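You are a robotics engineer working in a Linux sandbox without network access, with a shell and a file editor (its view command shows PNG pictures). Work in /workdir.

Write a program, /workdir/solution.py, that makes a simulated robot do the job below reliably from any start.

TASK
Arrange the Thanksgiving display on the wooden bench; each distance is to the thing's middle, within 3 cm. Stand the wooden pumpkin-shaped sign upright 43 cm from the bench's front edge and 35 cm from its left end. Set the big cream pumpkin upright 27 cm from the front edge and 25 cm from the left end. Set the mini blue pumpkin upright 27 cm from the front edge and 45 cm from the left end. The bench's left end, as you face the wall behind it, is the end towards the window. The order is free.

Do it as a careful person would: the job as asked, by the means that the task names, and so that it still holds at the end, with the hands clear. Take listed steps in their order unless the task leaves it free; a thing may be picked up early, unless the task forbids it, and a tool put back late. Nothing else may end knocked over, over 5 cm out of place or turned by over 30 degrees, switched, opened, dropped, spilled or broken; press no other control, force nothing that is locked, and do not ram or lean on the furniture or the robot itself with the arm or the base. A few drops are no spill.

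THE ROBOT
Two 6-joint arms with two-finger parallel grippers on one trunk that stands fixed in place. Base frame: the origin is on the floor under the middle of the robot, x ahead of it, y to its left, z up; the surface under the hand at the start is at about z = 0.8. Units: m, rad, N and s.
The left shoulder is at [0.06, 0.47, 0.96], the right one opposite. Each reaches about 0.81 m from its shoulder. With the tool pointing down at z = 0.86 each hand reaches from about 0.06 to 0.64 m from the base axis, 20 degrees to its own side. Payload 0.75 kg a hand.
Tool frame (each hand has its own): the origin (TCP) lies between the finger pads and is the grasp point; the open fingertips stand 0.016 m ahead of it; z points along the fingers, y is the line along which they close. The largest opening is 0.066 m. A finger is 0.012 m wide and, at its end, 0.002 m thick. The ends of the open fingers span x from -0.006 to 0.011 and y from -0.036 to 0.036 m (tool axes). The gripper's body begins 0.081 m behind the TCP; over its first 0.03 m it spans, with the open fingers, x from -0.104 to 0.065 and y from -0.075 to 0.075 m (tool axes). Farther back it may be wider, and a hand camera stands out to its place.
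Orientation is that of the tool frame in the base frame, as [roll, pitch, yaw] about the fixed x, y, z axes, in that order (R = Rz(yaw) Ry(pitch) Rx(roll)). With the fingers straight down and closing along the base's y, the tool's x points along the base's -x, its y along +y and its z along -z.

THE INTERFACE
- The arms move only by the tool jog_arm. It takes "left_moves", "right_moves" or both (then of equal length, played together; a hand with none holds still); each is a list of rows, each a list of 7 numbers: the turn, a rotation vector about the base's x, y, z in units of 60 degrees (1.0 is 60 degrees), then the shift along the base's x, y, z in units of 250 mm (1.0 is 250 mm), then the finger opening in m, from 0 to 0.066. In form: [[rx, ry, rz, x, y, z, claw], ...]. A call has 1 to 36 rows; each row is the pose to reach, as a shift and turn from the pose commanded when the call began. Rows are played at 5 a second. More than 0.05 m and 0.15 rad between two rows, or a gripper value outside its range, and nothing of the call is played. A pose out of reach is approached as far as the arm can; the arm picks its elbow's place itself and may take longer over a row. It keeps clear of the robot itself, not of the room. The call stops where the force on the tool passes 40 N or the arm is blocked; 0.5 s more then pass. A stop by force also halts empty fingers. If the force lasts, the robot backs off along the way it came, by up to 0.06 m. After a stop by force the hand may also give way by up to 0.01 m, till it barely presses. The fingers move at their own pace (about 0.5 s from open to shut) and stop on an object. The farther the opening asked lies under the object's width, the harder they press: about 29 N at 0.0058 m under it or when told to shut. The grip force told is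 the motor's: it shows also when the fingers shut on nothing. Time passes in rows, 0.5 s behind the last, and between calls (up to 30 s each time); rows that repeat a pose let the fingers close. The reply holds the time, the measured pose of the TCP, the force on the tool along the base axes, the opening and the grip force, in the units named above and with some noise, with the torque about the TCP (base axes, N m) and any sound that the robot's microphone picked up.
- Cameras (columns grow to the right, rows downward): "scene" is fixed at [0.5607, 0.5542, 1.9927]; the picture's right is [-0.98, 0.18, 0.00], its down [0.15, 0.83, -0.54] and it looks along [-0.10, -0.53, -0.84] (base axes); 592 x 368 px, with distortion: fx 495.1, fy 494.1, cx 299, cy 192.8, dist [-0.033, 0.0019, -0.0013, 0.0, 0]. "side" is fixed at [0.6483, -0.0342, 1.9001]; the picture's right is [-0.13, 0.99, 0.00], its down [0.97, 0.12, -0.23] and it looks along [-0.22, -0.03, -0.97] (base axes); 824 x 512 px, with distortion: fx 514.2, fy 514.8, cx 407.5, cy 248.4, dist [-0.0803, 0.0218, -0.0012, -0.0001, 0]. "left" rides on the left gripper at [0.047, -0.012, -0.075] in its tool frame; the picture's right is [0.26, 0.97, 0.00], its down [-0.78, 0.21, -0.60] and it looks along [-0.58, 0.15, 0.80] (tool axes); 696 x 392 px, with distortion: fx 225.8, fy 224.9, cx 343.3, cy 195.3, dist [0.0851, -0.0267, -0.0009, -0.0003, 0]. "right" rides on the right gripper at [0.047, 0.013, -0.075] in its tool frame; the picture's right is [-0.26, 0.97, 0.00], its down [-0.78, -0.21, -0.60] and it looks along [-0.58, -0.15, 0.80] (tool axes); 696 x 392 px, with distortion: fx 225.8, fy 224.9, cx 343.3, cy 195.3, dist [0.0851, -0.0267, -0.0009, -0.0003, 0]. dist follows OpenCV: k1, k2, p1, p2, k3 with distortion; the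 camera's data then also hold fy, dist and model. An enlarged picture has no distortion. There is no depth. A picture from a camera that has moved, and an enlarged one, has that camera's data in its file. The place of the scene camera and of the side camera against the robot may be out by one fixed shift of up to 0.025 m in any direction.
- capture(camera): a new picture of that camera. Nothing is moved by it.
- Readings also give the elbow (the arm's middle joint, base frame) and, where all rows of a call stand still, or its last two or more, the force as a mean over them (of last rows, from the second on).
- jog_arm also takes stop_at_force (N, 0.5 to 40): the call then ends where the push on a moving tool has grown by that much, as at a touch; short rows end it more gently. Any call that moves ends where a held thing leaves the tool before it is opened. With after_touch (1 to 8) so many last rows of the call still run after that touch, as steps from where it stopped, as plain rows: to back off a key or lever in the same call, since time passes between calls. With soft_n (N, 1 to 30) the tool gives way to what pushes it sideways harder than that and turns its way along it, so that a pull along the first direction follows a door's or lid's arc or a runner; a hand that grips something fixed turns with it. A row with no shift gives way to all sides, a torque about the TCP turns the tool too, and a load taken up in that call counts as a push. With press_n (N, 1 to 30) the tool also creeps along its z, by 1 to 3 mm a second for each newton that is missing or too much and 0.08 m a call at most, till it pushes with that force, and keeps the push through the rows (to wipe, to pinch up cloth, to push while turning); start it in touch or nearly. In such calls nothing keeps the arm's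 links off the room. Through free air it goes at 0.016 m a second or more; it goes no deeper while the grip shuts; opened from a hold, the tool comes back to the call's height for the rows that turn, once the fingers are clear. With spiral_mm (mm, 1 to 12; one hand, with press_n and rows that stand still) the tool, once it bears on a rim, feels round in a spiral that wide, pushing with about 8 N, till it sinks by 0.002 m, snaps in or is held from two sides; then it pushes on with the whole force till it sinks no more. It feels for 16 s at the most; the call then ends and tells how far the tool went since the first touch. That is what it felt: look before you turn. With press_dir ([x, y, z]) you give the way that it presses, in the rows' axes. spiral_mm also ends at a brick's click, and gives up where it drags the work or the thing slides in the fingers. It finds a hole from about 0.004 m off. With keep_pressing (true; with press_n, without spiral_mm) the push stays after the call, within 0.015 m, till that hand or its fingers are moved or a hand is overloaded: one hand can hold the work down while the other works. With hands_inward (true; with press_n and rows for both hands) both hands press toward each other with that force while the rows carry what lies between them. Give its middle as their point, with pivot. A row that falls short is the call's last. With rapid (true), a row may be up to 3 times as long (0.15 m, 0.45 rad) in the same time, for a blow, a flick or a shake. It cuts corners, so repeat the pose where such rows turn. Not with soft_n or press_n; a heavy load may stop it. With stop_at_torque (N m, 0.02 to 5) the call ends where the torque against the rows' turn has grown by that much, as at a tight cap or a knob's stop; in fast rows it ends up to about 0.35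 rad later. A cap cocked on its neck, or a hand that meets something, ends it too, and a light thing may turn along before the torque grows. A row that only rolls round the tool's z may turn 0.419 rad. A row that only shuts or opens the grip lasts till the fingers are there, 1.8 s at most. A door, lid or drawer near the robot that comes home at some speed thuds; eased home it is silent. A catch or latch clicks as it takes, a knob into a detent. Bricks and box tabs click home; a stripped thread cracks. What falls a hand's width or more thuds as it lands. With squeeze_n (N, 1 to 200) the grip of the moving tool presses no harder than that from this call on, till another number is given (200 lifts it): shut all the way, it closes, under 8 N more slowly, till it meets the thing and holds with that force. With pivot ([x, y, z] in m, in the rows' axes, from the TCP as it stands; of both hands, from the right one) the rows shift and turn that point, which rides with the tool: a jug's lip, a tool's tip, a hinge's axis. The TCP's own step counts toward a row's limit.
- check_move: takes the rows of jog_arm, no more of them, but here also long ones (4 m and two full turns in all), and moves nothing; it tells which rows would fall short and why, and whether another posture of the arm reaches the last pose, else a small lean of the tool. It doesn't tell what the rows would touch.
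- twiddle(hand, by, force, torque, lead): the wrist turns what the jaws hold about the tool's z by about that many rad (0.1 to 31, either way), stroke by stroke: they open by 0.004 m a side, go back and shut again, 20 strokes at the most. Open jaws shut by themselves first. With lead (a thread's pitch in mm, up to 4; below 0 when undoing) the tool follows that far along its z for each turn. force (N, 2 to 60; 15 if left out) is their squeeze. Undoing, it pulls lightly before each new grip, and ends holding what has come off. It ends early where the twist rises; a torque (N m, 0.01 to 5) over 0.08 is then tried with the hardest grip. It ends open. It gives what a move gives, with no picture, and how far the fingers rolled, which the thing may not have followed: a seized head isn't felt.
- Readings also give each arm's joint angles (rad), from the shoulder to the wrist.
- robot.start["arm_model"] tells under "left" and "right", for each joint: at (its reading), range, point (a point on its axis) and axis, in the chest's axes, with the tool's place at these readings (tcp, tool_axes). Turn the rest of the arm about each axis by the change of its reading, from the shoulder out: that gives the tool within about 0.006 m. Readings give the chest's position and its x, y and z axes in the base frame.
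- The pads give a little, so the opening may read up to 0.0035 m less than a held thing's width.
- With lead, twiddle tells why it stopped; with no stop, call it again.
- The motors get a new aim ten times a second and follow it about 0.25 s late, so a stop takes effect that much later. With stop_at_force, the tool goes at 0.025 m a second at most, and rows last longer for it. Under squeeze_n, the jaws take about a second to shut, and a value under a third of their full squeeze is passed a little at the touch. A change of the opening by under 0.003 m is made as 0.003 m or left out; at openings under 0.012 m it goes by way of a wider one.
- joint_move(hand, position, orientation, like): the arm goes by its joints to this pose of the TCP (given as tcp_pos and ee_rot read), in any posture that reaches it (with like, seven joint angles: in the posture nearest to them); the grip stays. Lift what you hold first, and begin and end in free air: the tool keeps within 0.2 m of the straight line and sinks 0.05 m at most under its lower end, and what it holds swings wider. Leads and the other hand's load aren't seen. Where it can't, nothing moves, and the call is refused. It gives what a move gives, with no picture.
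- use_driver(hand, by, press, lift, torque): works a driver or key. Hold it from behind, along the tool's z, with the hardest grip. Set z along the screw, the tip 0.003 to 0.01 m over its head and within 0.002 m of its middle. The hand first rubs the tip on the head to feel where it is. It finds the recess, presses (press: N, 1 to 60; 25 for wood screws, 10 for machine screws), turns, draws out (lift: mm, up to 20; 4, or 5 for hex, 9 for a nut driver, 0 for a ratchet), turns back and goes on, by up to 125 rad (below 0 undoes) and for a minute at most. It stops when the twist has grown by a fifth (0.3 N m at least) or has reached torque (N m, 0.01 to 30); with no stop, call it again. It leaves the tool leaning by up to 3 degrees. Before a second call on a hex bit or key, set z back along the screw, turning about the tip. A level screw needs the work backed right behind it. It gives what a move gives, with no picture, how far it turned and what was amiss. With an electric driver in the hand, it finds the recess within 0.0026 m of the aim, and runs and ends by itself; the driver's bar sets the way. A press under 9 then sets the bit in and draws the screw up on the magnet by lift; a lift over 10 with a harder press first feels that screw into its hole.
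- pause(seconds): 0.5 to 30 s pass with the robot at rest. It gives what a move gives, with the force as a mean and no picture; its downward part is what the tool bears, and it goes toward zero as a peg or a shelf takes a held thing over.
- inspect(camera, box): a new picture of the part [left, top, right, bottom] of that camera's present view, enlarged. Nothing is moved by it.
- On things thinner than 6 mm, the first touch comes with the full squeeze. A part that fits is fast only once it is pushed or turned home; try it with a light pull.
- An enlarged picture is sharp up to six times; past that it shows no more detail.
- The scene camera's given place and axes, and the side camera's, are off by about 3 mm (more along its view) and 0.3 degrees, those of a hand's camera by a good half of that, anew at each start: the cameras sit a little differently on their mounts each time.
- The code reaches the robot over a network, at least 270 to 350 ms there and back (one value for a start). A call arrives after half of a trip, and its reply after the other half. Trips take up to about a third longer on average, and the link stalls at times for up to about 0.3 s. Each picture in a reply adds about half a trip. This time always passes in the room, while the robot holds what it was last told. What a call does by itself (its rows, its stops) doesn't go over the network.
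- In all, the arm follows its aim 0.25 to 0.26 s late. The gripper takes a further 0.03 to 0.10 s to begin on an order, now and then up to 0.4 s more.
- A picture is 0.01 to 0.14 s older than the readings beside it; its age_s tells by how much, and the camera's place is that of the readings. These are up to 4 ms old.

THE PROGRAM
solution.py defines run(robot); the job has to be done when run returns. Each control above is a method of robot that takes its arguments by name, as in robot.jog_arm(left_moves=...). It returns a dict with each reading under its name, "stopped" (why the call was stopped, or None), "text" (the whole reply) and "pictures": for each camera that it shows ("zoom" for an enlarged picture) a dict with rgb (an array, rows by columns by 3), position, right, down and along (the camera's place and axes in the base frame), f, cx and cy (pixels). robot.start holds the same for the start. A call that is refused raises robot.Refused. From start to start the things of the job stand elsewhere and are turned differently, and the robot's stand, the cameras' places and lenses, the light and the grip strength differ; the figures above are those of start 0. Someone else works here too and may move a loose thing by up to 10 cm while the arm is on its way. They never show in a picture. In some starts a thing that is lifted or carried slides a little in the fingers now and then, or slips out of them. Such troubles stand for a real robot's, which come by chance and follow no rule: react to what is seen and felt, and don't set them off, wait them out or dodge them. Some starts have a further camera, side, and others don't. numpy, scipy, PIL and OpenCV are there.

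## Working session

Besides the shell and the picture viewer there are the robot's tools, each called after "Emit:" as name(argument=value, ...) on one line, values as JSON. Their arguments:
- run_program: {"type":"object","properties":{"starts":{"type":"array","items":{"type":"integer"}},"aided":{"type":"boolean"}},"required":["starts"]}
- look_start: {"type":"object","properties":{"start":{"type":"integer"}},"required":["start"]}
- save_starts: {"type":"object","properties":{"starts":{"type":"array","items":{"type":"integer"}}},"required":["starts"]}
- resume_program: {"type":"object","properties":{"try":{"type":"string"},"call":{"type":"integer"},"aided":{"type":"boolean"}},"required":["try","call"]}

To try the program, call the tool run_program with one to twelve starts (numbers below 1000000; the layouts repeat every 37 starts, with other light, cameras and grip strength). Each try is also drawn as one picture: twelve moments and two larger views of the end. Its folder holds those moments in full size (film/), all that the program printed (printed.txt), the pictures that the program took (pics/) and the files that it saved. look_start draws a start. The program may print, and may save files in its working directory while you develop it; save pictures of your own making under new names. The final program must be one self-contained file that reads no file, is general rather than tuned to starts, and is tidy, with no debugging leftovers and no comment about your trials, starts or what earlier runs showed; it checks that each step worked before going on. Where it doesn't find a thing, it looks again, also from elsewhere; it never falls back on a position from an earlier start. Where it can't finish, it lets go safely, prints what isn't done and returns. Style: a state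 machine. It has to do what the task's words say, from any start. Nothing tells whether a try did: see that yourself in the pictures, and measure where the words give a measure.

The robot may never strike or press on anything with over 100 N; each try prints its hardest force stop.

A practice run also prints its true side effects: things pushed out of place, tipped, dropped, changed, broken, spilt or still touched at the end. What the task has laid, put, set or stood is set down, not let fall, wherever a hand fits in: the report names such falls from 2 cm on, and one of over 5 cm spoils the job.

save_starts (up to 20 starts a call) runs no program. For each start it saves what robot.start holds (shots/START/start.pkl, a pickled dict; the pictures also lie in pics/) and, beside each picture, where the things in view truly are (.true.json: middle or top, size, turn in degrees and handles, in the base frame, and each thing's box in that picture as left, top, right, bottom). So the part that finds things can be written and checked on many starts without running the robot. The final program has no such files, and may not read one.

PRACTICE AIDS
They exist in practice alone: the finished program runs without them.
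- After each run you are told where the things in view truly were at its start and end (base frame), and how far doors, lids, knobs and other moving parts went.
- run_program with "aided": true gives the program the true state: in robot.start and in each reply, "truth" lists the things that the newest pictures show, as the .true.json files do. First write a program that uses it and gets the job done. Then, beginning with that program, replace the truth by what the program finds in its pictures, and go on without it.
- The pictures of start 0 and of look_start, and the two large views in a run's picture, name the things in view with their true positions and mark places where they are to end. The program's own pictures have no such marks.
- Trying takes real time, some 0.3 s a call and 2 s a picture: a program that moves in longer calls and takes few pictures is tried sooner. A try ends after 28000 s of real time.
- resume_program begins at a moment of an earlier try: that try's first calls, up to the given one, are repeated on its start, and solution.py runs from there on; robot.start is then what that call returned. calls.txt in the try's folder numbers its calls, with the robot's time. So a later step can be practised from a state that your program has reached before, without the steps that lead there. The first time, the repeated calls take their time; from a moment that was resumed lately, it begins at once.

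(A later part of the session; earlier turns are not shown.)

View /workdir/pics/cut.png

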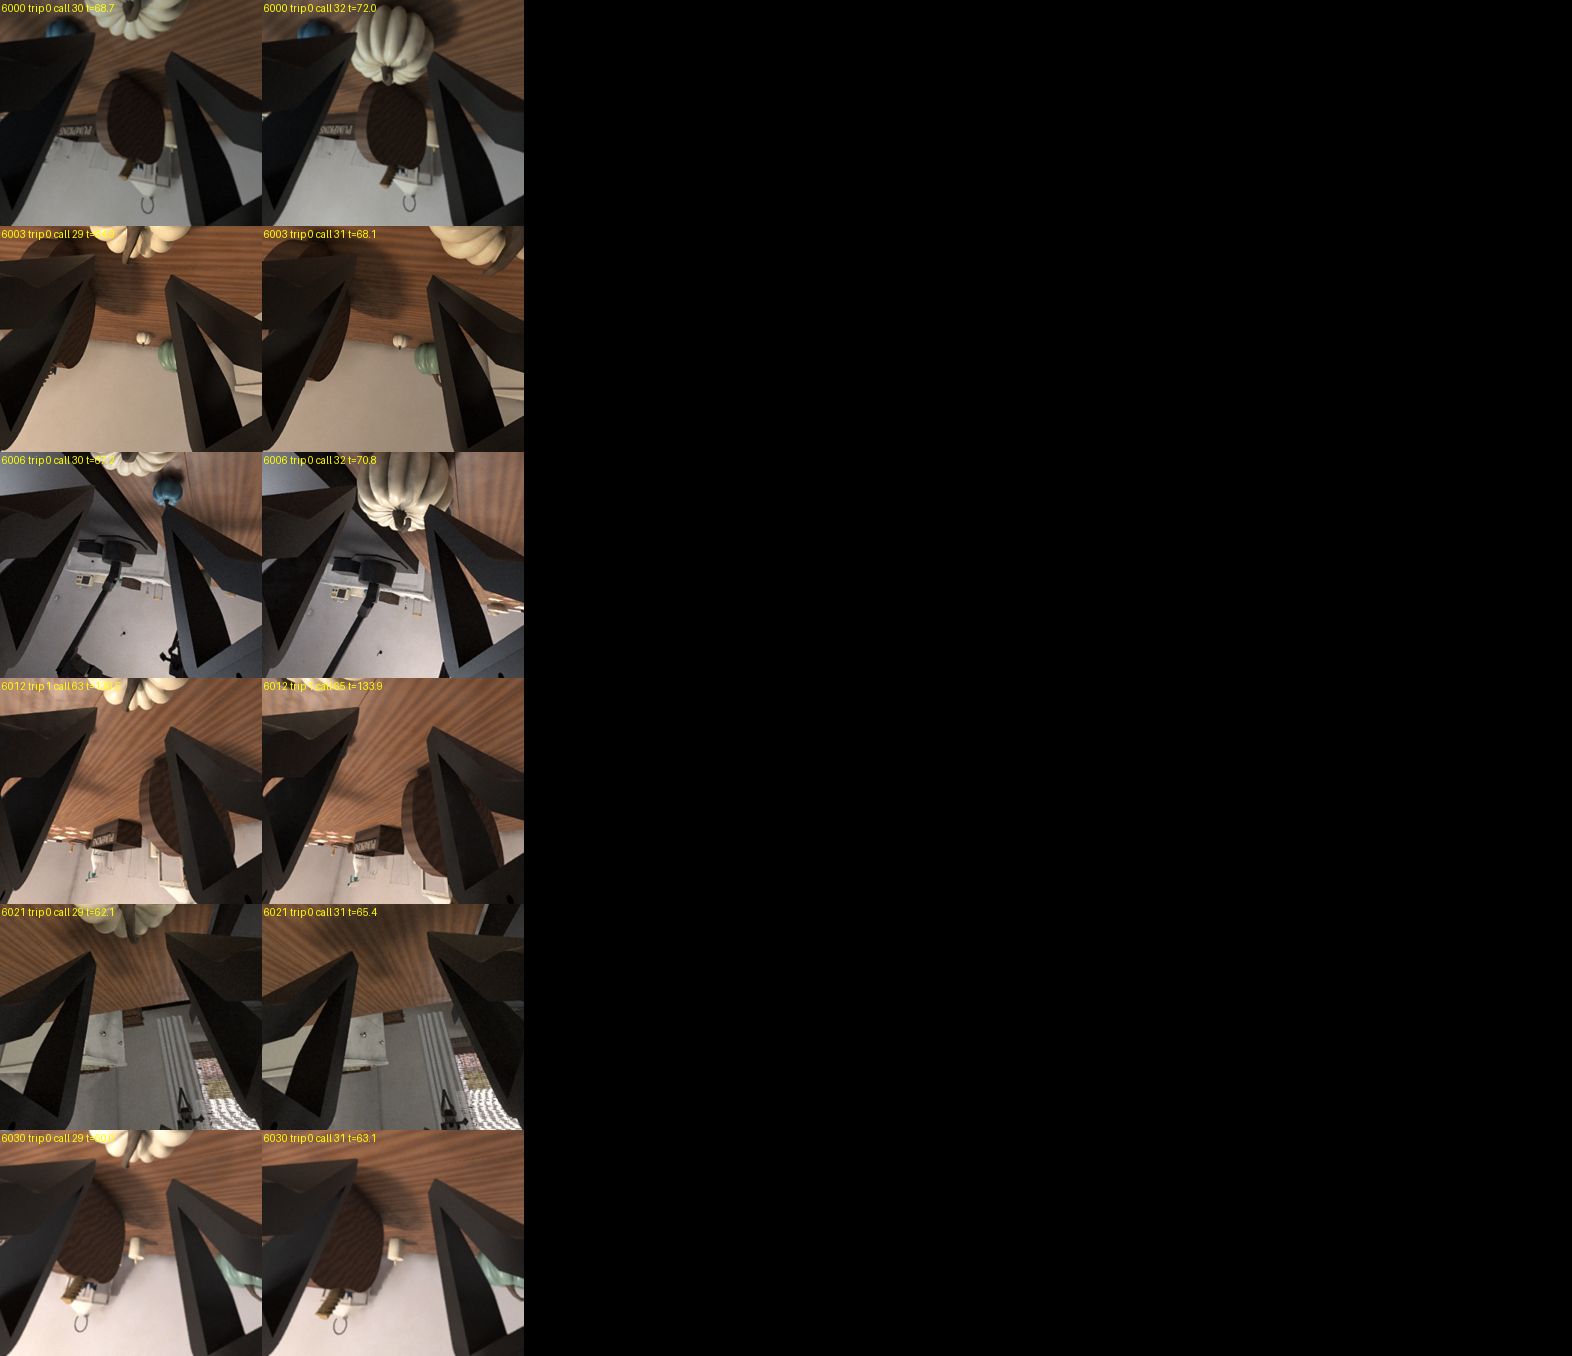

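```bash
cd /workdir; python3 dev/cut.py 038_start6000:2 038_start6012:0 038_start6021:2 038_start6030:1 038_start6033:2 038_start6006:3 038_start6009:2 038_start6018:3
```

```text
038_start6000:2 jjsdjsdLjLjLjLjjLsdjjjjjjsdzz
038_start6012:0 jjsdjsdLjLjLjLjjLsdjjjLsdjjjjjsdzz
038_start6021:2 jjjsdjsdLjLjLjLjjLsdjjLsdjLsdjjjjjjsdzz
038_start6030:1 jjsdjsdLjLjLjLjjLsdjjjjjjsdzz
038_start6033:2 jjsdjsdRjRjRjRjjRsdjRsdjRsdjjjjjjsdzz
038_start6006:3 jjsdjsdLjLjLjLjjLsdjLsdjLsdjLsdjLsdjLsdjLsdjLsdjLsdLsdjjjLsdjjjjjjsdzz
038_start6009:2 jjsdjsdRjRjRjRjjRsdjRsdjRsdjRsdjRsdjRsdjRsdjRsdjRsdjjjjjjsdzz
038_start6018:3 jjsdjsdLjLjLjjjLjjLsdjLsdjLsdjLsdjLsdjLsdjjLsdjjjjjsd
```

View /workdir/pics/cut.png

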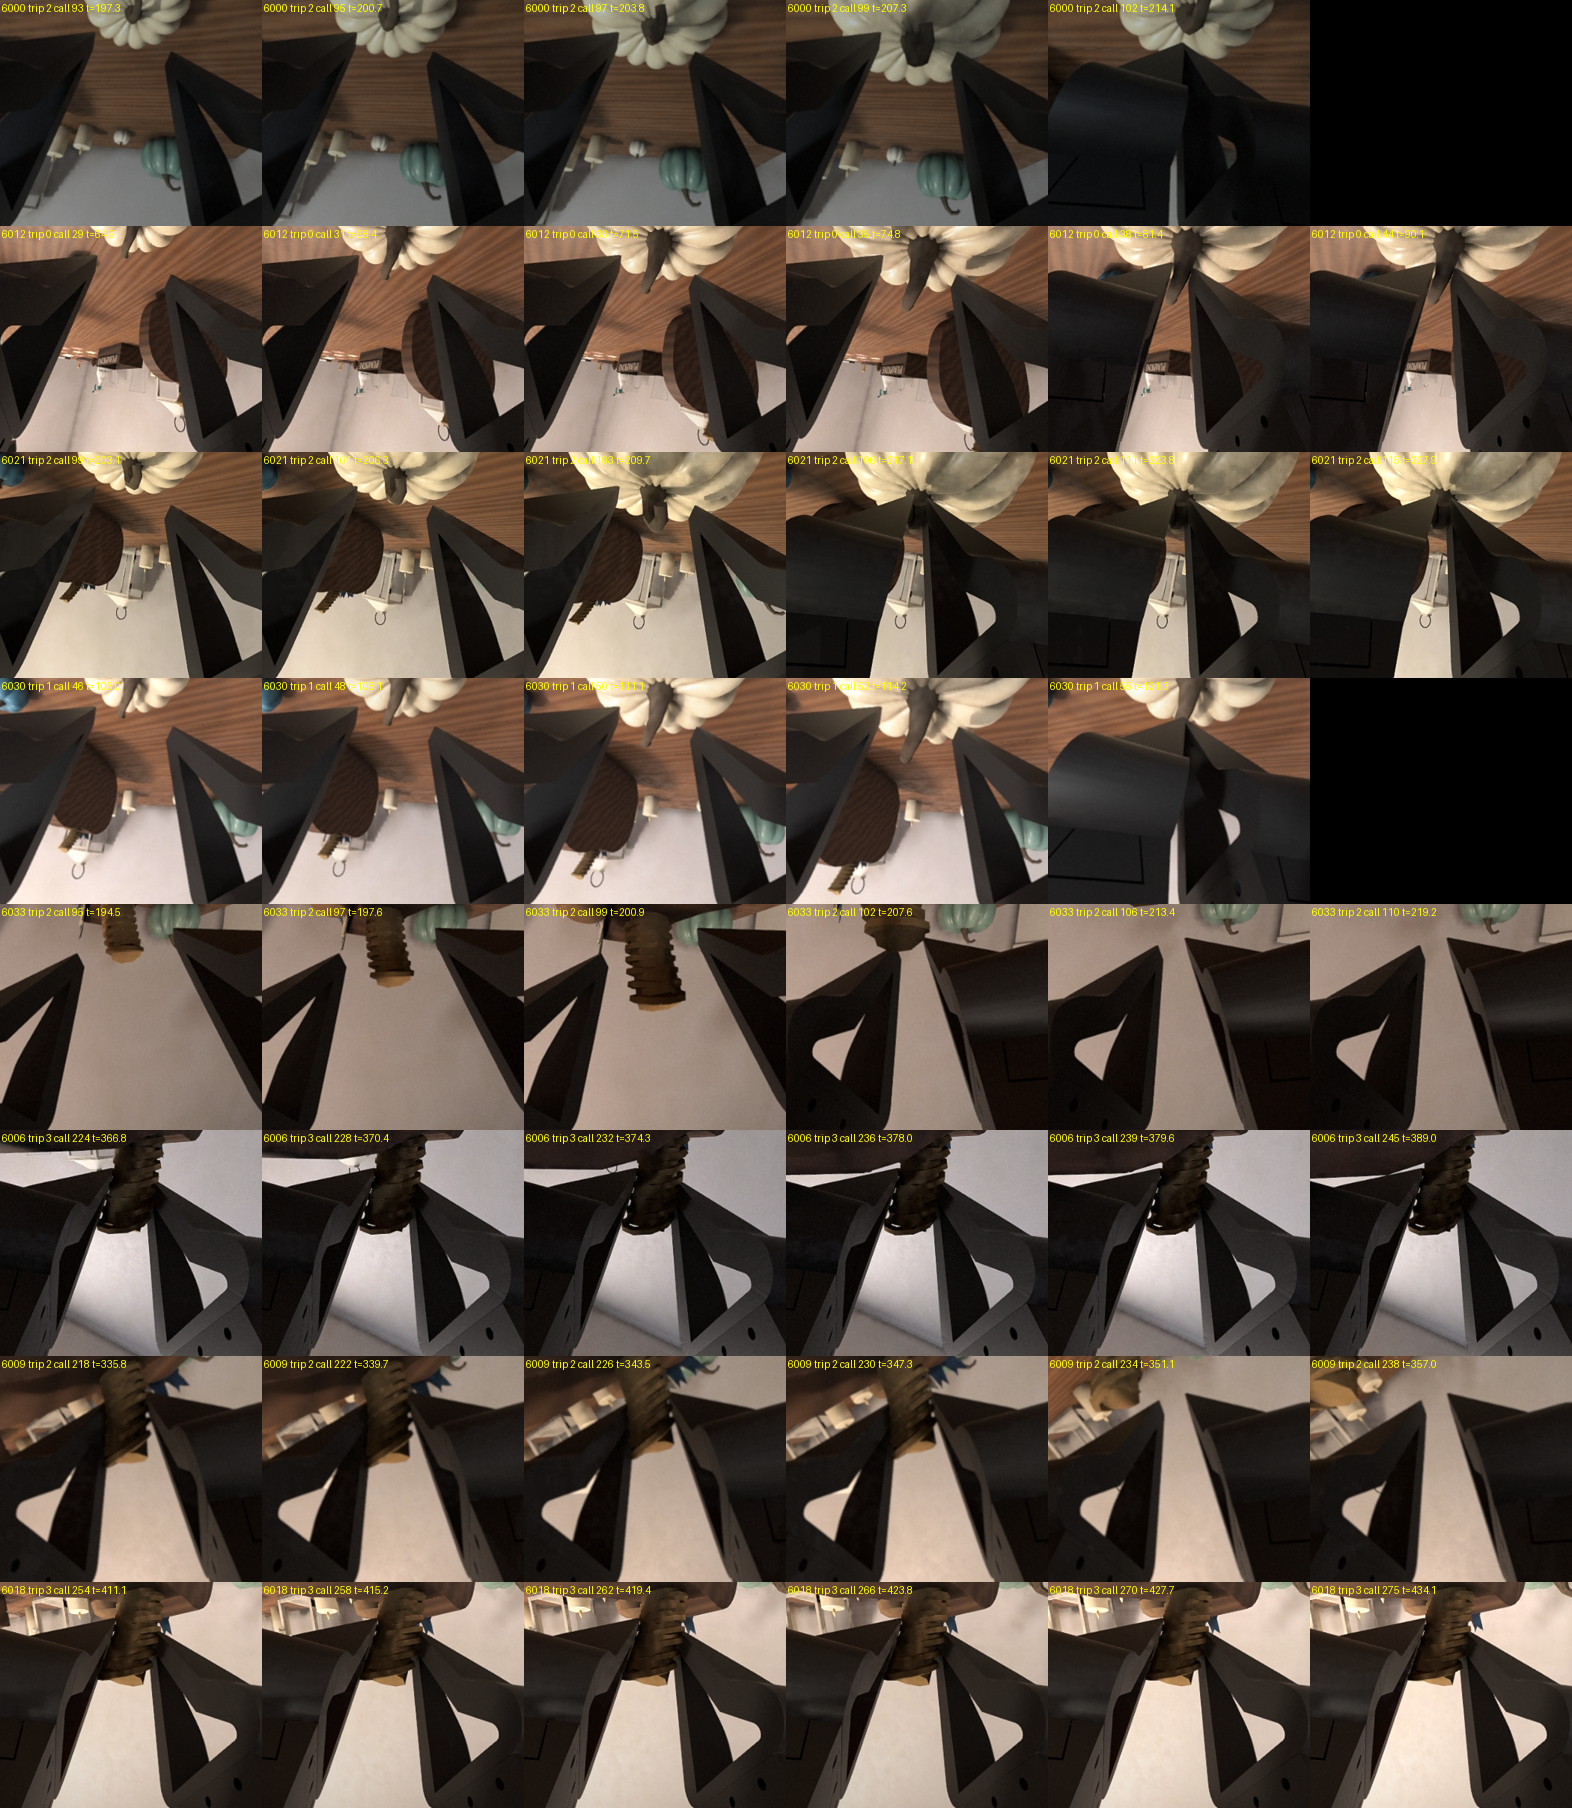

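Emit:
run_program(starts=[6001,6004,6007,6010,6013,6016,6019,6022,6025,6028,6031,6034])

```text
start 6001: the program ran to its end; ended at 548 s after 316 calls; force stops 0; side effects: none; picture: runs/039_start6001/film.png
truly, at the start (base frame, m): wooden pumpkin sign middle [0.589, -0.39, 0.922], turned 0.0 degrees; decorating bench middle [0.666, -0.69, 0.4], turned 0.0 degrees; cream pumpkin middle [0.369, -0.18, 0.856], turned 27.0 degrees; mini pumpkin middle [0.346, -0.396, 0.83], turned 138.0 degrees; left bench drawer middle [0.407, -0.077, 0.669], slid to 0.0 (shut 0.0, open 0.36)
truly, at the end (base frame, m): wooden pumpkin sign middle [0.63, -0.029, 0.922], turned 58.0 degrees; decorating bench middle [0.666, -0.69, 0.4], turned 0.0 degrees; cream pumpkin middle [0.469, 0.07, 0.856], turned 32.0 degrees; mini pumpkin middle [0.467, -0.133, 0.83], turned 144.0 degrees
truly, parts that move: left bench drawer slides from 0 (shut) to 360 (open) mm: 0 at the start, 0 to 0 on the way, 0 at the end; lantern door turns from 0 (shut) to 120 (open) degrees: 0 at the start, 0 to 0 on the way, 0 at the end

start 6004: the program ran to its end; ended at 542 s after 330 calls; force stops 0; side effects: none; picture: runs/039_start6004/film.png
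truly, at the start (base frame, m): wooden pumpkin sign middle [0.566, -0.191, 0.922], turned 0.0 degrees; decorating bench middle [0.666, -0.64, 0.4], turned 0.0 degrees; cream pumpkin middle [0.284, 0.002, 0.856], turned -137.0 degrees; mini pumpkin middle [0.301, -0.153, 0.83], turned 162.0 degrees; left bench drawer middle [0.407, -0.027, 0.669], slid to 0.0 (shut 0.0, open 0.36)
truly, at the end (base frame, m): wooden pumpkin sign middle [0.628, 0.018, 0.922], turned 15.0 degrees; decorating bench middle [0.666, -0.64, 0.4], turned 0.0 degrees; cream pumpkin middle [0.466, 0.126, 0.856], turned -137.0 degrees; mini pumpkin middle [0.47, -0.076, 0.83], turned 167.0 degrees
truly, parts that move: left bench drawer slides from 0 (shut) to 360 (open) mm: 0 at the start, 0 to 0 on the way, 0 at the end

start 6007: the program ran to its end; ended at 538 s after 340 calls; force stops 0; side effects: none; picture: runs/039_start6007/film.png
truly, at the start (base frame, m): wooden pumpkin sign middle [0.607, -0.316, 0.922], turned 0.0 degrees; decorating bench middle [0.666, -0.64, 0.4], turned 0.0 degrees; cream pumpkin middle [0.346, -0.139, 0.856], turned 12.0 degrees; mini pumpkin middle [0.334, -0.276, 0.83], turned 101.0 degrees; tall foam gourd middle [0.35, -1.0, 0.869], turned 0.0 degrees; middle bench drawer middle [0.407, -0.64, 0.669], slid to 0.0 (shut 0.0, open 0.36); left bench drawer middle [0.407, -0.027, 0.669], slid to 0.0 (shut 0.0, open 0.36); tall foam gourd middle [0.35, -1.151, 0.869], turned 0.0 degrees; fabric maple leaf middle [0.515, -1.063, 0.8], its own corners [[0.556, -1.049, 0.8], [0.478, -1.039, 0.8], [0.469, -1.083, 0.8], [0.554, -1.094, 0.8]], 100% lying open
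truly, at the end (base frame, m): wooden pumpkin sign middle [0.63, 0.014, 0.922], turned 14.0 degrees; decorating bench middle [0.666, -0.64, 0.4], turned 0.0 degrees; cream pumpkin middle [0.469, 0.131, 0.856], turned 11.0 degrees; mini pumpkin middle [0.467, -0.079, 0.83], turned 105.0 degrees
truly, parts that move: middle bench drawer slides from 0 (shut) to 360 (open) mm: 0 at the start, 0 to 0 on the way, 0 at the end; left bench drawer slides from 0 (shut) to 360 (open) mm: 0 at the start, 0 to 0 on the way, 0 at the end; lantern door turns from 0 (shut) to 120 (open) degrees: 0 at the start, 0 to 0 on the way, 0 at the end

start 6010: the program ran to its end; ended at 614 s after 374 calls; force stops 0; side effects: none; picture: runs/039_start6010/film.png
truly, at the start (base frame, m): wooden pumpkin sign middle [0.515, -0.19, 0.922], turned 0.0 degrees; decorating bench middle [0.666, -0.64, 0.4], turned 0.0 degrees; cream pumpkin middle [0.271, -0.013, 0.856], turned -172.0 degrees; mini pumpkin middle [0.287, -0.171, 0.83], turned 51.0 degrees; left bench drawer middle [0.407, -0.027, 0.669], slid to 0.0 (shut 0.0, open 0.36)
truly, at the end (base frame, m): wooden pumpkin sign middle [0.631, 0.018, 0.922], turned 21.0 degrees; decorating bench middle [0.666, -0.64, 0.4], turned 0.0 degrees; cream pumpkin middle [0.469, 0.121, 0.856], turned -166.0 degrees; mini pumpkin middle [0.475, -0.077, 0.83], turned 66.0 degrees
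truly, parts that move: left bench drawer slides from 0 (shut) to 360 (open) mm: 0 at the start, 0 to 0 on the way, 0 at the end

start 6013: the program ran to its end; ended at 561 s after 329 calls; force stops 0; side effects: none; picture: runs/039_start6013/film.png
truly, at the start (base frame, m): wooden pumpkin sign middle [0.602, -0.142, 0.922], turned 0.0 degrees; decorating bench middle [0.666, -0.69, 0.4], turned 0.0 degrees; cream pumpkin middle [0.352, 0.053, 0.856], turned -89.0 degrees; mini pumpkin middle [0.362, -0.097, 0.83], turned 36.0 degrees
truly, at the end (base frame, m): wooden pumpkin sign middle [0.627, -0.034, 0.922], turned 20.0 degrees; decorating bench middle [0.666, -0.69, 0.4], turned 0.0 degrees; cream pumpkin middle [0.464, 0.066, 0.856], turned -129.0 degrees; mini pumpkin middle [0.467, -0.131, 0.83], turned 36.0 degrees
truly, parts that move: left bench drawer slides from 0 (shut) to 360 (open) mm: 0 at the start, 0 to 0 on the way, 0 at the end

start 6016: the program ran to its end; ended at 500 s after 298 calls; force stops 0; side effects: none; picture: runs/039_start6016/film.png
truly, at the start (base frame, m): wooden pumpkin sign middle [0.583, -0.153, 0.922], turned 0.0 degrees; decorating bench middle [0.666, -0.64, 0.4], turned 0.0 degrees; cream pumpkin middle [0.372, 0.023, 0.856], turned -175.0 degrees; mini pumpkin middle [0.374, -0.162, 0.83], turned -72.0 degrees
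truly, at the end (base frame, m): wooden pumpkin sign middle [0.619, 0.02, 0.922], turned 13.0 degrees; decorating bench middle [0.666, -0.64, 0.4], turned 0.0 degrees; cream pumpkin middle [0.47, 0.12, 0.856], turned -169.0 degrees; mini pumpkin middle [0.47, -0.08, 0.83], turned -91.0 degrees

start 6019: the program ran to its end; ended at 369 s after 192 calls; force stops 0; side effects: none; picture: runs/039_start6019/film.png
truly, at the start (base frame, m): wooden pumpkin sign middle [0.637, -0.145, 0.922], turned 0.0 degrees; decorating bench middle [0.666, -0.69, 0.4], turned 0.0 degrees; cream pumpkin middle [0.309, 0.052, 0.856], turned 39.0 degrees; mini pumpkin middle [0.333, -0.106, 0.83], turned -10.0 degrees; left bench drawer middle [0.407, -0.077, 0.669], slid to 0.0 (shut 0.0, open 0.36)
truly, at the end (base frame, m): wooden pumpkin sign middle [0.634, -0.027, 0.922], turned 14.0 degrees; decorating bench middle [0.666, -0.69, 0.4], turned 0.0 degrees; cream pumpkin middle [0.471, 0.071, 0.856], turned 37.0 degrees; mini pumpkin middle [0.473, -0.13, 0.83], turned -19.0 degrees
truly, parts that move: left bench drawer slides from 0 (shut) to 360 (open) mm: 0 at the start, 0 to 0 on the way, 0 at the end

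start 6022: the program ran to its end; ended at 755 s after 432 calls; force stops 0; side effects: none; picture: runs/039_start6022/film.png
truly, at the start (base frame, m): wooden pumpkin sign middle [0.48, -0.088, 0.922], turned 0.0 degrees; decorating bench middle [0.666, -0.54, 0.4], turned 0.0 degrees; cream pumpkin middle [0.276, 0.103, 0.856], turned 150.0 degrees; mini pumpkin middle [0.284, -0.094, 0.83], turned -12.0 degrees; tall foam gourd middle [0.35, -0.9, 0.869], turned 0.0 degrees; middle bench drawer middle [0.407, -0.54, 0.669], slid to 0.0 (shut 0.0, open 0.36); fabric maple leaf middle [0.515, -0.963, 0.8], its own corners [[0.556, -0.949, 0.8], [0.478, -0.939, 0.8], [0.469, -0.983, 0.8], [0.554, -0.994, 0.8]], 100% lying open; tall foam gourd middle [0.35, -1.051, 0.869], turned 0.0 degrees; left bench drawer middle [0.407, 0.073, 0.669], slid to 0.0 (shut 0.0, open 0.36)
truly, at the end (base frame, m): wooden pumpkin sign middle [0.633, 0.113, 0.922], turned 16.0 degrees; decorating bench middle [0.666, -0.54, 0.4], turned 0.0 degrees; cream pumpkin middle [0.461, 0.22, 0.856], turned 133.0 degrees; mini pumpkin middle [0.474, 0.022, 0.83], turned 19.0 degrees; tall foam gourd middle [0.35, -0.9, 0.869], turned 0.0 degrees; middle bench drawer middle [0.407, -0.54, 0.669], slid to 0.0 (shut 0.0, open 0.36)
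truly, parts that move: middle bench drawer slides from 0 (shut) to 360 (open) mm: 0 at the start, 0 to 0 on the way, 0 at the end; left bench drawer slides from 0 (shut) to 360 (open) mm: 0 at the start, 0 to 0 on the way, 0 at the end

start 6025: the program ran to its end; ended at 456 s after 283 calls; force stops 0; side effects: none; picture: runs/039_start6025/film.png
truly, at the start (base frame, m): wooden pumpkin sign middle [0.568, -0.211, 0.922], turned 0.0 degrees; decorating bench middle [0.666, -0.64, 0.4], turned 0.0 degrees; cream pumpkin middle [0.329, -0.061, 0.856], turned -24.0 degrees; mini pumpkin middle [0.352, -0.196, 0.83], turned 112.0 degrees; left bench drawer middle [0.407, -0.027, 0.669], slid to 0.0 (shut 0.0, open 0.36)
truly, at the end (base frame, m): wooden pumpkin sign middle [0.628, 0.02, 0.922], turned 15.0 degrees; decorating bench middle [0.666, -0.64, 0.4], turned 0.0 degrees; cream pumpkin middle [0.472, 0.123, 0.856], turned 9.0 degrees; mini pumpkin middle [0.468, -0.08, 0.83], turned 112.0 degrees
truly, parts that move: left bench drawer slides from 0 (shut) to 360 (open) mm: 0 at the start, 0 to 0 on the way, 0 at the end

start 6028: the program ran to its end; ended at 511 s after 316 calls; force stops 0; side effects: none; picture: runs/039_start6028/film.png
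truly, at the start (base frame, m): wooden pumpkin sign middle [0.575, -0.309, 0.922], turned 0.0 degrees; decorating bench middle [0.666, -0.59, 0.4], turned 0.0 degrees; cream pumpkin middle [0.351, -0.101, 0.856], turned -146.0 degrees; mini pumpkin middle [0.365, -0.292, 0.83], turned -153.0 degrees; tall foam gourd middle [0.35, -0.95, 0.869], turned 0.0 degrees; tall foam gourd middle [0.35, -1.101, 0.869], turned 0.0 degrees; left bench drawer middle [0.407, 0.023, 0.669], slid to 0.0 (shut 0.0, open 0.36)
truly, at the end (base frame, m): wooden pumpkin sign middle [0.63, 0.066, 0.922], turned 15.0 degrees; decorating bench middle [0.666, -0.59, 0.4], turned 0.0 degrees; cream pumpkin middle [0.467, 0.17, 0.856], turned -142.0 degrees; mini pumpkin middle [0.469, -0.022, 0.83], turned -162.0 degrees
truly, parts that move: left bench drawer slides from 0 (shut) to 360 (open) mm: 0 at the start, 0 to 0 on the way, 0 at the end; lantern door turns from 0 (shut) to 120 (open) degrees: 0 at the start, 0 to 0 on the way, 0 at the end

start 6031: the program ran to its end; ended at 525 s after 333 calls; force stops 0; side effects: none; picture: runs/039_start6031/film.png
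truly, at the start (base frame, m): wooden pumpkin sign middle [0.653, -0.275, 0.922], turned 0.0 degrees; decorating bench middle [0.666, -0.64, 0.4], turned 0.0 degrees; cream pumpkin middle [0.335, -0.121, 0.856], turned -134.0 degrees; mini pumpkin middle [0.347, -0.266, 0.83], turned 69.0 degrees; tall foam gourd middle [0.35, -1.0, 0.869], turned 0.0 degrees
truly, at the end (base frame, m): wooden pumpkin sign middle [0.631, 0.014, 0.922], turned 12.0 degrees; decorating bench middle [0.666, -0.64, 0.4], turned 0.0 degrees; cream pumpkin middle [0.468, 0.12, 0.856], turned -107.0 degrees; mini pumpkin middle [0.472, -0.076, 0.83], turned 92.0 degrees
truly, parts that move: left bench drawer slides from 0 (shut) to 360 (open) mm: 0 at the start, 0 to 0 on the way, 0 at the end; lantern door turns from 0 (shut) to 120 (open) degrees: 0 at the start, 0 to 0 on the way, 0 at the end

start 6034: the program ran to its end; ended at 472 s after 286 calls; force stops 0; side effects: none; picture: runs/039_start6034/film.png
truly, at the start (base frame, m): wooden pumpkin sign middle [0.434, -0.265, 0.922], turned 0.0 degrees; decorating bench middle [0.666, -0.69, 0.4], turned 0.0 degrees; cream pumpkin middle [0.262, -0.059, 0.856], turned -131.0 degrees; mini pumpkin middle [0.24, -0.221, 0.83], turned -11.0 degrees; left bench drawer middle [0.407, -0.077, 0.669], slid to 0.0 (shut 0.0, open 0.36)
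truly, at the end (base frame, m): wooden pumpkin sign middle [0.626, -0.026, 0.922], turned 56.0 degrees; decorating bench middle [0.666, -0.69, 0.4], turned 0.0 degrees; cream pumpkin middle [0.473, 0.072, 0.856], turned -131.0 degrees; mini pumpkin middle [0.466, -0.127, 0.83], turned -32.0 degrees
truly, parts that move: left bench drawer slides from 0 (shut) to 360 (open) mm: 0 at the start, 0 to 0 on the way, 0 at the end
```

```bash
cd /workdir; python3 dev/trips.py 039; cat runs/039_*/printed.txt | head
```

```text
6001 no carry(2) | L7 28cm | R4 0cm | R25 24cm | R8 29cm
6004 L7 23cm | R11 18cm | L5 4cm | L16 22cm | R6 18cm
6007 L10 28cm | R19 30cm | L18 25cm | R7 23cm
6010 L7 23cm | R11 13cm | L7 1cm | L13 15cm | L5 3cm | R6 20cm
6013 L4 8cm | L9 7cm | L7 2cm | L3 2cm | R9 8cm | R6 11cm
6016 L5 13cm | R10 16cm | L20 16cm | turned back | R5 9cm
6019 no carry(2) | L4 7cm | R9 11cm | R6 14cm
6022 turned back | L2 4cm | L2 6cm | L4 9cm | L10 9cm | R8 8cm | L1 0cm | L14 20cm | L7 19cm
6025 L7 21cm | R14 17cm | L13 19cm | R5 17cm
6028 L9 30cm | R15 29cm | L15 20cm | R8 29cm
6031 L9 24cm | R20 28cm | L14 19cm | turned back | R6 14cm
6034 L2 0cm | L8 24cm | R23 22cm | R7 23cm
```

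Emit:
run_program(starts=[6002,6005,6008,6011,6014,6017,6020,6023,6026,6029,6032,6035])

```text
start 6002: the program ran to its end; ended at 472 s after 271 calls; force stops 0; side effects: none; picture: runs/040_start6002/film.png
truly, at the start (base frame, m): wooden pumpkin sign middle [0.445, -0.18, 0.922], turned 0.0 degrees; decorating bench middle [0.666, -0.64, 0.4], turned 0.0 degrees; cream pumpkin middle [0.286, -0.011, 0.856], turned -4.0 degrees; mini pumpkin middle [0.249, -0.168, 0.83], turned 152.0 degrees; left bench drawer middle [0.407, -0.027, 0.669], slid to 0.0 (shut 0.0, open 0.36)
truly, at the end (base frame, m): wooden pumpkin sign middle [0.629, 0.016, 0.922], turned 13.0 degrees; decorating bench middle [0.666, -0.64, 0.4], turned 0.0 degrees; cream pumpkin middle [0.47, 0.114, 0.856], turned 5.0 degrees; mini pumpkin middle [0.472, -0.081, 0.83], turned 156.0 degrees
truly, parts that move: left bench drawer slides from 0 (shut) to 360 (open) mm: 0 at the start, 0 to 0 on the way, 0 at the end

start 6005: the program ran to its end; ended at 818 s after 517 calls; force stops 0; side effects: none; picture: runs/040_start6005/film.png
truly, at the start (base frame, m): wooden pumpkin sign middle [0.66, -0.34, 0.922], turned 0.0 degrees; decorating bench middle [0.666, -0.64, 0.4], turned 0.0 degrees; cream pumpkin middle [0.352, -0.163, 0.856], turned 15.0 degrees; mini pumpkin middle [0.384, -0.319, 0.83], turned 149.0 degrees
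truly, at the end (base frame, m): wooden pumpkin sign middle [0.624, 0.019, 0.922], turned 24.0 degrees; decorating bench middle [0.666, -0.64, 0.4], turned 0.0 degrees; cream pumpkin middle [0.47, 0.119, 0.856], turned 82.0 degrees; mini pumpkin middle [0.468, -0.08, 0.83], turned 150.0 degrees
truly, parts that move: lantern door turns from 0 (shut) to 120 (open) degrees: 0 at the start, 0 to 0 on the way, 0 at the end

start 6008: the program ran to its end; ended at 490 s after 297 calls; force stops 0; side effects: none; picture: runs/040_start6008/film.png
truly, at the start (base frame, m): wooden pumpkin sign middle [0.587, -0.065, 0.922], turned 0.0 degrees; decorating bench middle [0.666, -0.59, 0.4], turned 0.0 degrees; cream pumpkin middle [0.359, 0.141, 0.856], turned 107.0 degrees; mini pumpkin middle [0.35, -0.075, 0.83], turned -5.0 degrees; tall foam gourd middle [0.35, -0.95, 0.869], turned 0.0 degrees; fabric maple leaf middle [0.515, -1.013, 0.8], its own corners [[0.556, -0.999, 0.8], [0.478, -0.989, 0.8], [0.469, -1.033, 0.8], [0.554, -1.044, 0.8]], 100% lying open
truly, at the end (base frame, m): wooden pumpkin sign middle [0.628, 0.064, 0.922], turned 13.0 degrees; decorating bench middle [0.666, -0.59, 0.4], turned 0.0 degrees; cream pumpkin middle [0.471, 0.17, 0.856], turned 98.0 degrees; mini pumpkin middle [0.473, -0.029, 0.83], turned -1.0 degrees
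truly, parts that move: middle bench drawer slides from 0 (shut) to 360 (open) mm: 0 at the start, 0 to 0 on the way, 0 at the end

start 6011: the program ran to its end; ended at 454 s after 269 calls; force stops 0; side effects: none; picture: runs/040_start6011/film.png
truly, at the start (base frame, m): wooden pumpkin sign middle [0.604, -0.139, 0.922], turned 0.0 degrees; decorating bench middle [0.666, -0.64, 0.4], turned 0.0 degrees; cream pumpkin middle [0.357, 0.041, 0.856], turned -34.0 degrees; mini pumpkin middle [0.355, -0.096, 0.83], turned -21.0 degrees; left bench drawer middle [0.407, -0.027, 0.669], slid to 0.0 (shut 0.0, open 0.36)
truly, at the end (base frame, m): wooden pumpkin sign middle [0.629, 0.021, 0.922], turned 17.0 degrees; decorating bench middle [0.666, -0.64, 0.4], turned 0.0 degrees; cream pumpkin middle [0.468, 0.122, 0.856], turned -7.0 degrees; mini pumpkin middle [0.472, -0.083, 0.83], turned -26.0 degrees
truly, parts that move: left bench drawer slides from 0 (shut) to 360 (open) mm: 0 at the start, 0 to 0 on the way, 0 at the end

start 6014: the program ran to its end; ended at 573 s after 336 calls; force stops 0; side effects: none; picture: runs/040_start6014/film.png
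truly, at the start (base frame, m): wooden pumpkin sign middle [0.576, -0.188, 0.922], turned 0.0 degrees; decorating bench middle [0.666, -0.64, 0.4], turned 0.0 degrees; cream pumpkin middle [0.298, -0.004, 0.856], turned 93.0 degrees; mini pumpkin middle [0.293, -0.19, 0.83], turned 65.0 degrees; tall foam gourd middle [0.35, -1.0, 0.869], turned 0.0 degrees; tall foam gourd middle [0.35, -1.151, 0.869], turned 0.0 degrees; fabric maple leaf middle [0.515, -1.063, 0.8], its own corners [[0.556, -1.049, 0.8], [0.478, -1.039, 0.8], [0.469, -1.083, 0.8], [0.554, -1.094, 0.8]], 100% lying open
truly, at the end (base frame, m): wooden pumpkin sign middle [0.63, 0.018, 0.922], turned 11.0 degrees; decorating bench middle [0.666, -0.64, 0.4], turned 0.0 degrees; cream pumpkin middle [0.469, 0.119, 0.856], turned 88.0 degrees; mini pumpkin middle [0.47, -0.081, 0.83], turned 66.0 degrees
truly, parts that move: left bench drawer slides from 0 (shut) to 360 (open) mm: 0 at the start, 0 to 0 on the way, 0 at the end

start 6017: the program ran to its end; ended at 541 s after 353 calls; force stops 0; side effects: none; picture: runs/040_start6017/film.png
truly, at the start (base frame, m): wooden pumpkin sign middle [0.612, -0.244, 0.922], turned 0.0 degrees; decorating bench middle [0.666, -0.64, 0.4], turned 0.0 degrees; cream pumpkin middle [0.352, -0.084, 0.856], turned -64.0 degrees; mini pumpkin middle [0.339, -0.231, 0.83], turned 151.0 degrees; left bench drawer middle [0.407, -0.027, 0.669], slid to 0.0 (shut 0.0, open 0.36)
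truly, at the end (base frame, m): wooden pumpkin sign middle [0.629, 0.017, 0.922], turned 14.0 degrees; decorating bench middle [0.666, -0.64, 0.4], turned 0.0 degrees; cream pumpkin middle [0.469, 0.121, 0.856], turned 0.0 degrees; mini pumpkin middle [0.471, -0.08, 0.83], turned 155.0 degrees
truly, parts that move: left bench drawer slides from 0 (shut) to 360 (open) mm: 0 at the start, 0 to 0 on the way, 0 at the end; lantern door turns from 0 (shut) to 120 (open) degrees: 0 at the start, 0 to 0 on the way, 0 at the end; middle bench drawer slides from 0 (shut) to 360 (open) mm: 0 at the start, 0 to 0 on the way, 0 at the end

start 6020: the program ran to its end; ended at 450 s after 283 calls; force stops 0; side effects: none; picture: runs/040_start6020/film.png
truly, at the start (base frame, m): wooden pumpkin sign middle [0.578, -0.272, 0.922], turned 0.0 degrees; decorating bench middle [0.666, -0.64, 0.4], turned 0.0 degrees; cream pumpkin middle [0.371, -0.105, 0.856], turned -164.0 degrees; mini pumpkin middle [0.337, -0.259, 0.83], turned 14.0 degrees; tall foam gourd middle [0.35, -1.0, 0.869], turned 0.0 degrees
truly, at the end (base frame, m): wooden pumpkin sign middle [0.63, 0.017, 0.922], turned 9.0 degrees; decorating bench middle [0.666, -0.64, 0.4], turned 0.0 degrees; cream pumpkin middle [0.466, 0.123, 0.856], turned -163.0 degrees; mini pumpkin middle [0.469, -0.077, 0.83], turned 20.0 degrees

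start 6023: the program ran to its end; ended at 682 s after 392 calls; force stops 0; side effects: none; picture: runs/040_start6023/film.png
truly, at the start (base frame, m): wooden pumpkin sign middle [0.541, -0.201, 0.922], turned 0.0 degrees; decorating bench middle [0.666, -0.64, 0.4], turned 0.0 degrees; cream pumpkin middle [0.271, -0.007, 0.856], turned 33.0 degrees; mini pumpkin middle [0.304, -0.166, 0.83], turned 106.0 degrees; left bench drawer middle [0.407, -0.027, 0.669], slid to 0.0 (shut 0.0, open 0.36)
truly, at the end (base frame, m): wooden pumpkin sign middle [0.627, 0.018, 0.922], turned 14.0 degrees; decorating bench middle [0.666, -0.64, 0.4], turned 0.0 degrees; cream pumpkin middle [0.468, 0.128, 0.856], turned 36.0 degrees; mini pumpkin middle [0.467, -0.074, 0.83], turned 102.0 degrees
truly, parts that move: left bench drawer slides from 0 (shut) to 360 (open) mm: 0 at the start, 0 to 0 on the way, 0 at the end

start 6026: the program ran to its end; ended at 634 s after 378 calls; force stops 0; side effects: none; picture: runs/040_start6026/film.png
truly, at the start (base frame, m): wooden pumpkin sign middle [0.603, -0.145, 0.922], turned 0.0 degrees; decorating bench middle [0.666, -0.54, 0.4], turned 0.0 degrees; cream pumpkin middle [0.353, 0.028, 0.856], turned -60.0 degrees; mini pumpkin middle [0.367, -0.154, 0.83], turned 163.0 degrees
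truly, at the end (base frame, m): wooden pumpkin sign middle [0.631, 0.114, 0.922], turned 11.0 degrees; decorating bench middle [0.666, -0.54, 0.4], turned 0.0 degrees; cream pumpkin middle [0.468, 0.22, 0.856], turned -28.0 degrees; mini pumpkin middle [0.47, 0.028, 0.83], turned 150.0 degrees; tall foam gourd middle [0.35, -0.9, 0.869], turned 0.0 degrees

start 6029: the program ran to its end; ended at 555 s after 396 calls; force stops 30, the hardest at 40 N; side effects: none; picture: runs/040_start6029/film.png
truly, at the start (base frame, m): wooden pumpkin sign middle [0.66, -0.085, 0.922], turned 0.0 degrees; decorating bench middle [0.666, -0.64, 0.4], turned 0.0 degrees; cream pumpkin middle [0.346, 0.117, 0.856], turned -68.0 degrees; mini pumpkin middle [0.367, -0.076, 0.83], turned -23.0 degrees
truly, at the end (base frame, m): wooden pumpkin sign middle [0.636, 0.016, 0.922], turned 88.0 degrees; decorating bench middle [0.666, -0.64, 0.4], turned 0.0 degrees; cream pumpkin middle [0.469, 0.117, 0.856], turned -83.0 degrees; mini pumpkin middle [0.466, -0.081, 0.83], turned -22.0 degrees

start 6032: the program ran to its end; ended at 481 s after 283 calls; force stops 0; side effects: none; picture: runs/040_start6032/film.png
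truly, at the start (base frame, m): wooden pumpkin sign middle [0.637, -0.164, 0.922], turned 0.0 degrees; decorating bench middle [0.666, -0.54, 0.4], turned 0.0 degrees; cream pumpkin middle [0.321, 0.02, 0.856], turned -36.0 degrees; mini pumpkin middle [0.34, -0.174, 0.83], turned 137.0 degrees; tall foam gourd middle [0.35, -0.9, 0.869], turned 0.0 degrees; tall foam gourd middle [0.35, -1.051, 0.869], turned 0.0 degrees; fabric maple leaf middle [0.515, -0.963, 0.8], its own corners [[0.556, -0.949, 0.8], [0.478, -0.939, 0.8], [0.469, -0.983, 0.8], [0.554, -0.994, 0.8]], 100% lying open
truly, at the end (base frame, m): wooden pumpkin sign middle [0.631, 0.113, 0.922], turned 15.0 degrees; decorating bench middle [0.666, -0.54, 0.4], turned 0.0 degrees; cream pumpkin middle [0.47, 0.221, 0.856], turned -20.0 degrees; mini pumpkin middle [0.465, 0.03, 0.83], turned 115.0 degrees; tall foam gourd middle [0.35, -0.9, 0.869], turned 0.0 degrees
truly, parts that move: left bench drawer slides from 0 (shut) to 360 (open) mm: 0 at the start, 0 to 0 on the way, 0 at the end; lantern door turns from 0 (shut) to 120 (open) degrees: 0 at the start, 0 to 0 on the way, 0 at the end

start 6035: the program ran to its end; ended at 517 s after 324 calls; force stops 0; side effects: none; picture: runs/040_start6035/film.png
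truly, at the start (base frame, m): wooden pumpkin sign middle [0.645, -0.406, 0.922], turned 0.0 degrees; decorating bench middle [0.666, -0.69, 0.4], turned 0.0 degrees; cream pumpkin middle [0.306, -0.209, 0.856], turned -110.0 degrees; mini pumpkin middle [0.325, -0.414, 0.83], turned 42.0 degrees; left bench drawer middle [0.407, -0.077, 0.669], slid to 0.0 (shut 0.0, open 0.36)
truly, at the end (base frame, m): wooden pumpkin sign middle [0.635, -0.033, 0.922], turned 63.0 degrees; decorating bench middle [0.666, -0.69, 0.4], turned 0.0 degrees; cream pumpkin middle [0.469, 0.074, 0.856], turned -134.0 degrees; mini pumpkin middle [0.47, -0.126, 0.83], turned 37.0 degrees
truly, parts that move: left bench drawer slides from 0 (shut) to 360 (open) mm: 0 at the start, 0 to 0 on the way, 0 at the end; lantern door turns from 0 (shut) to 120 (open) degrees: 0 at the start, 0 to 0 on the way, 0 at the end; middle bench drawer slides from 0 (shut) to 360 (open) mm: 0 at the start, 0 to 0 on the way, 0 at the end
```

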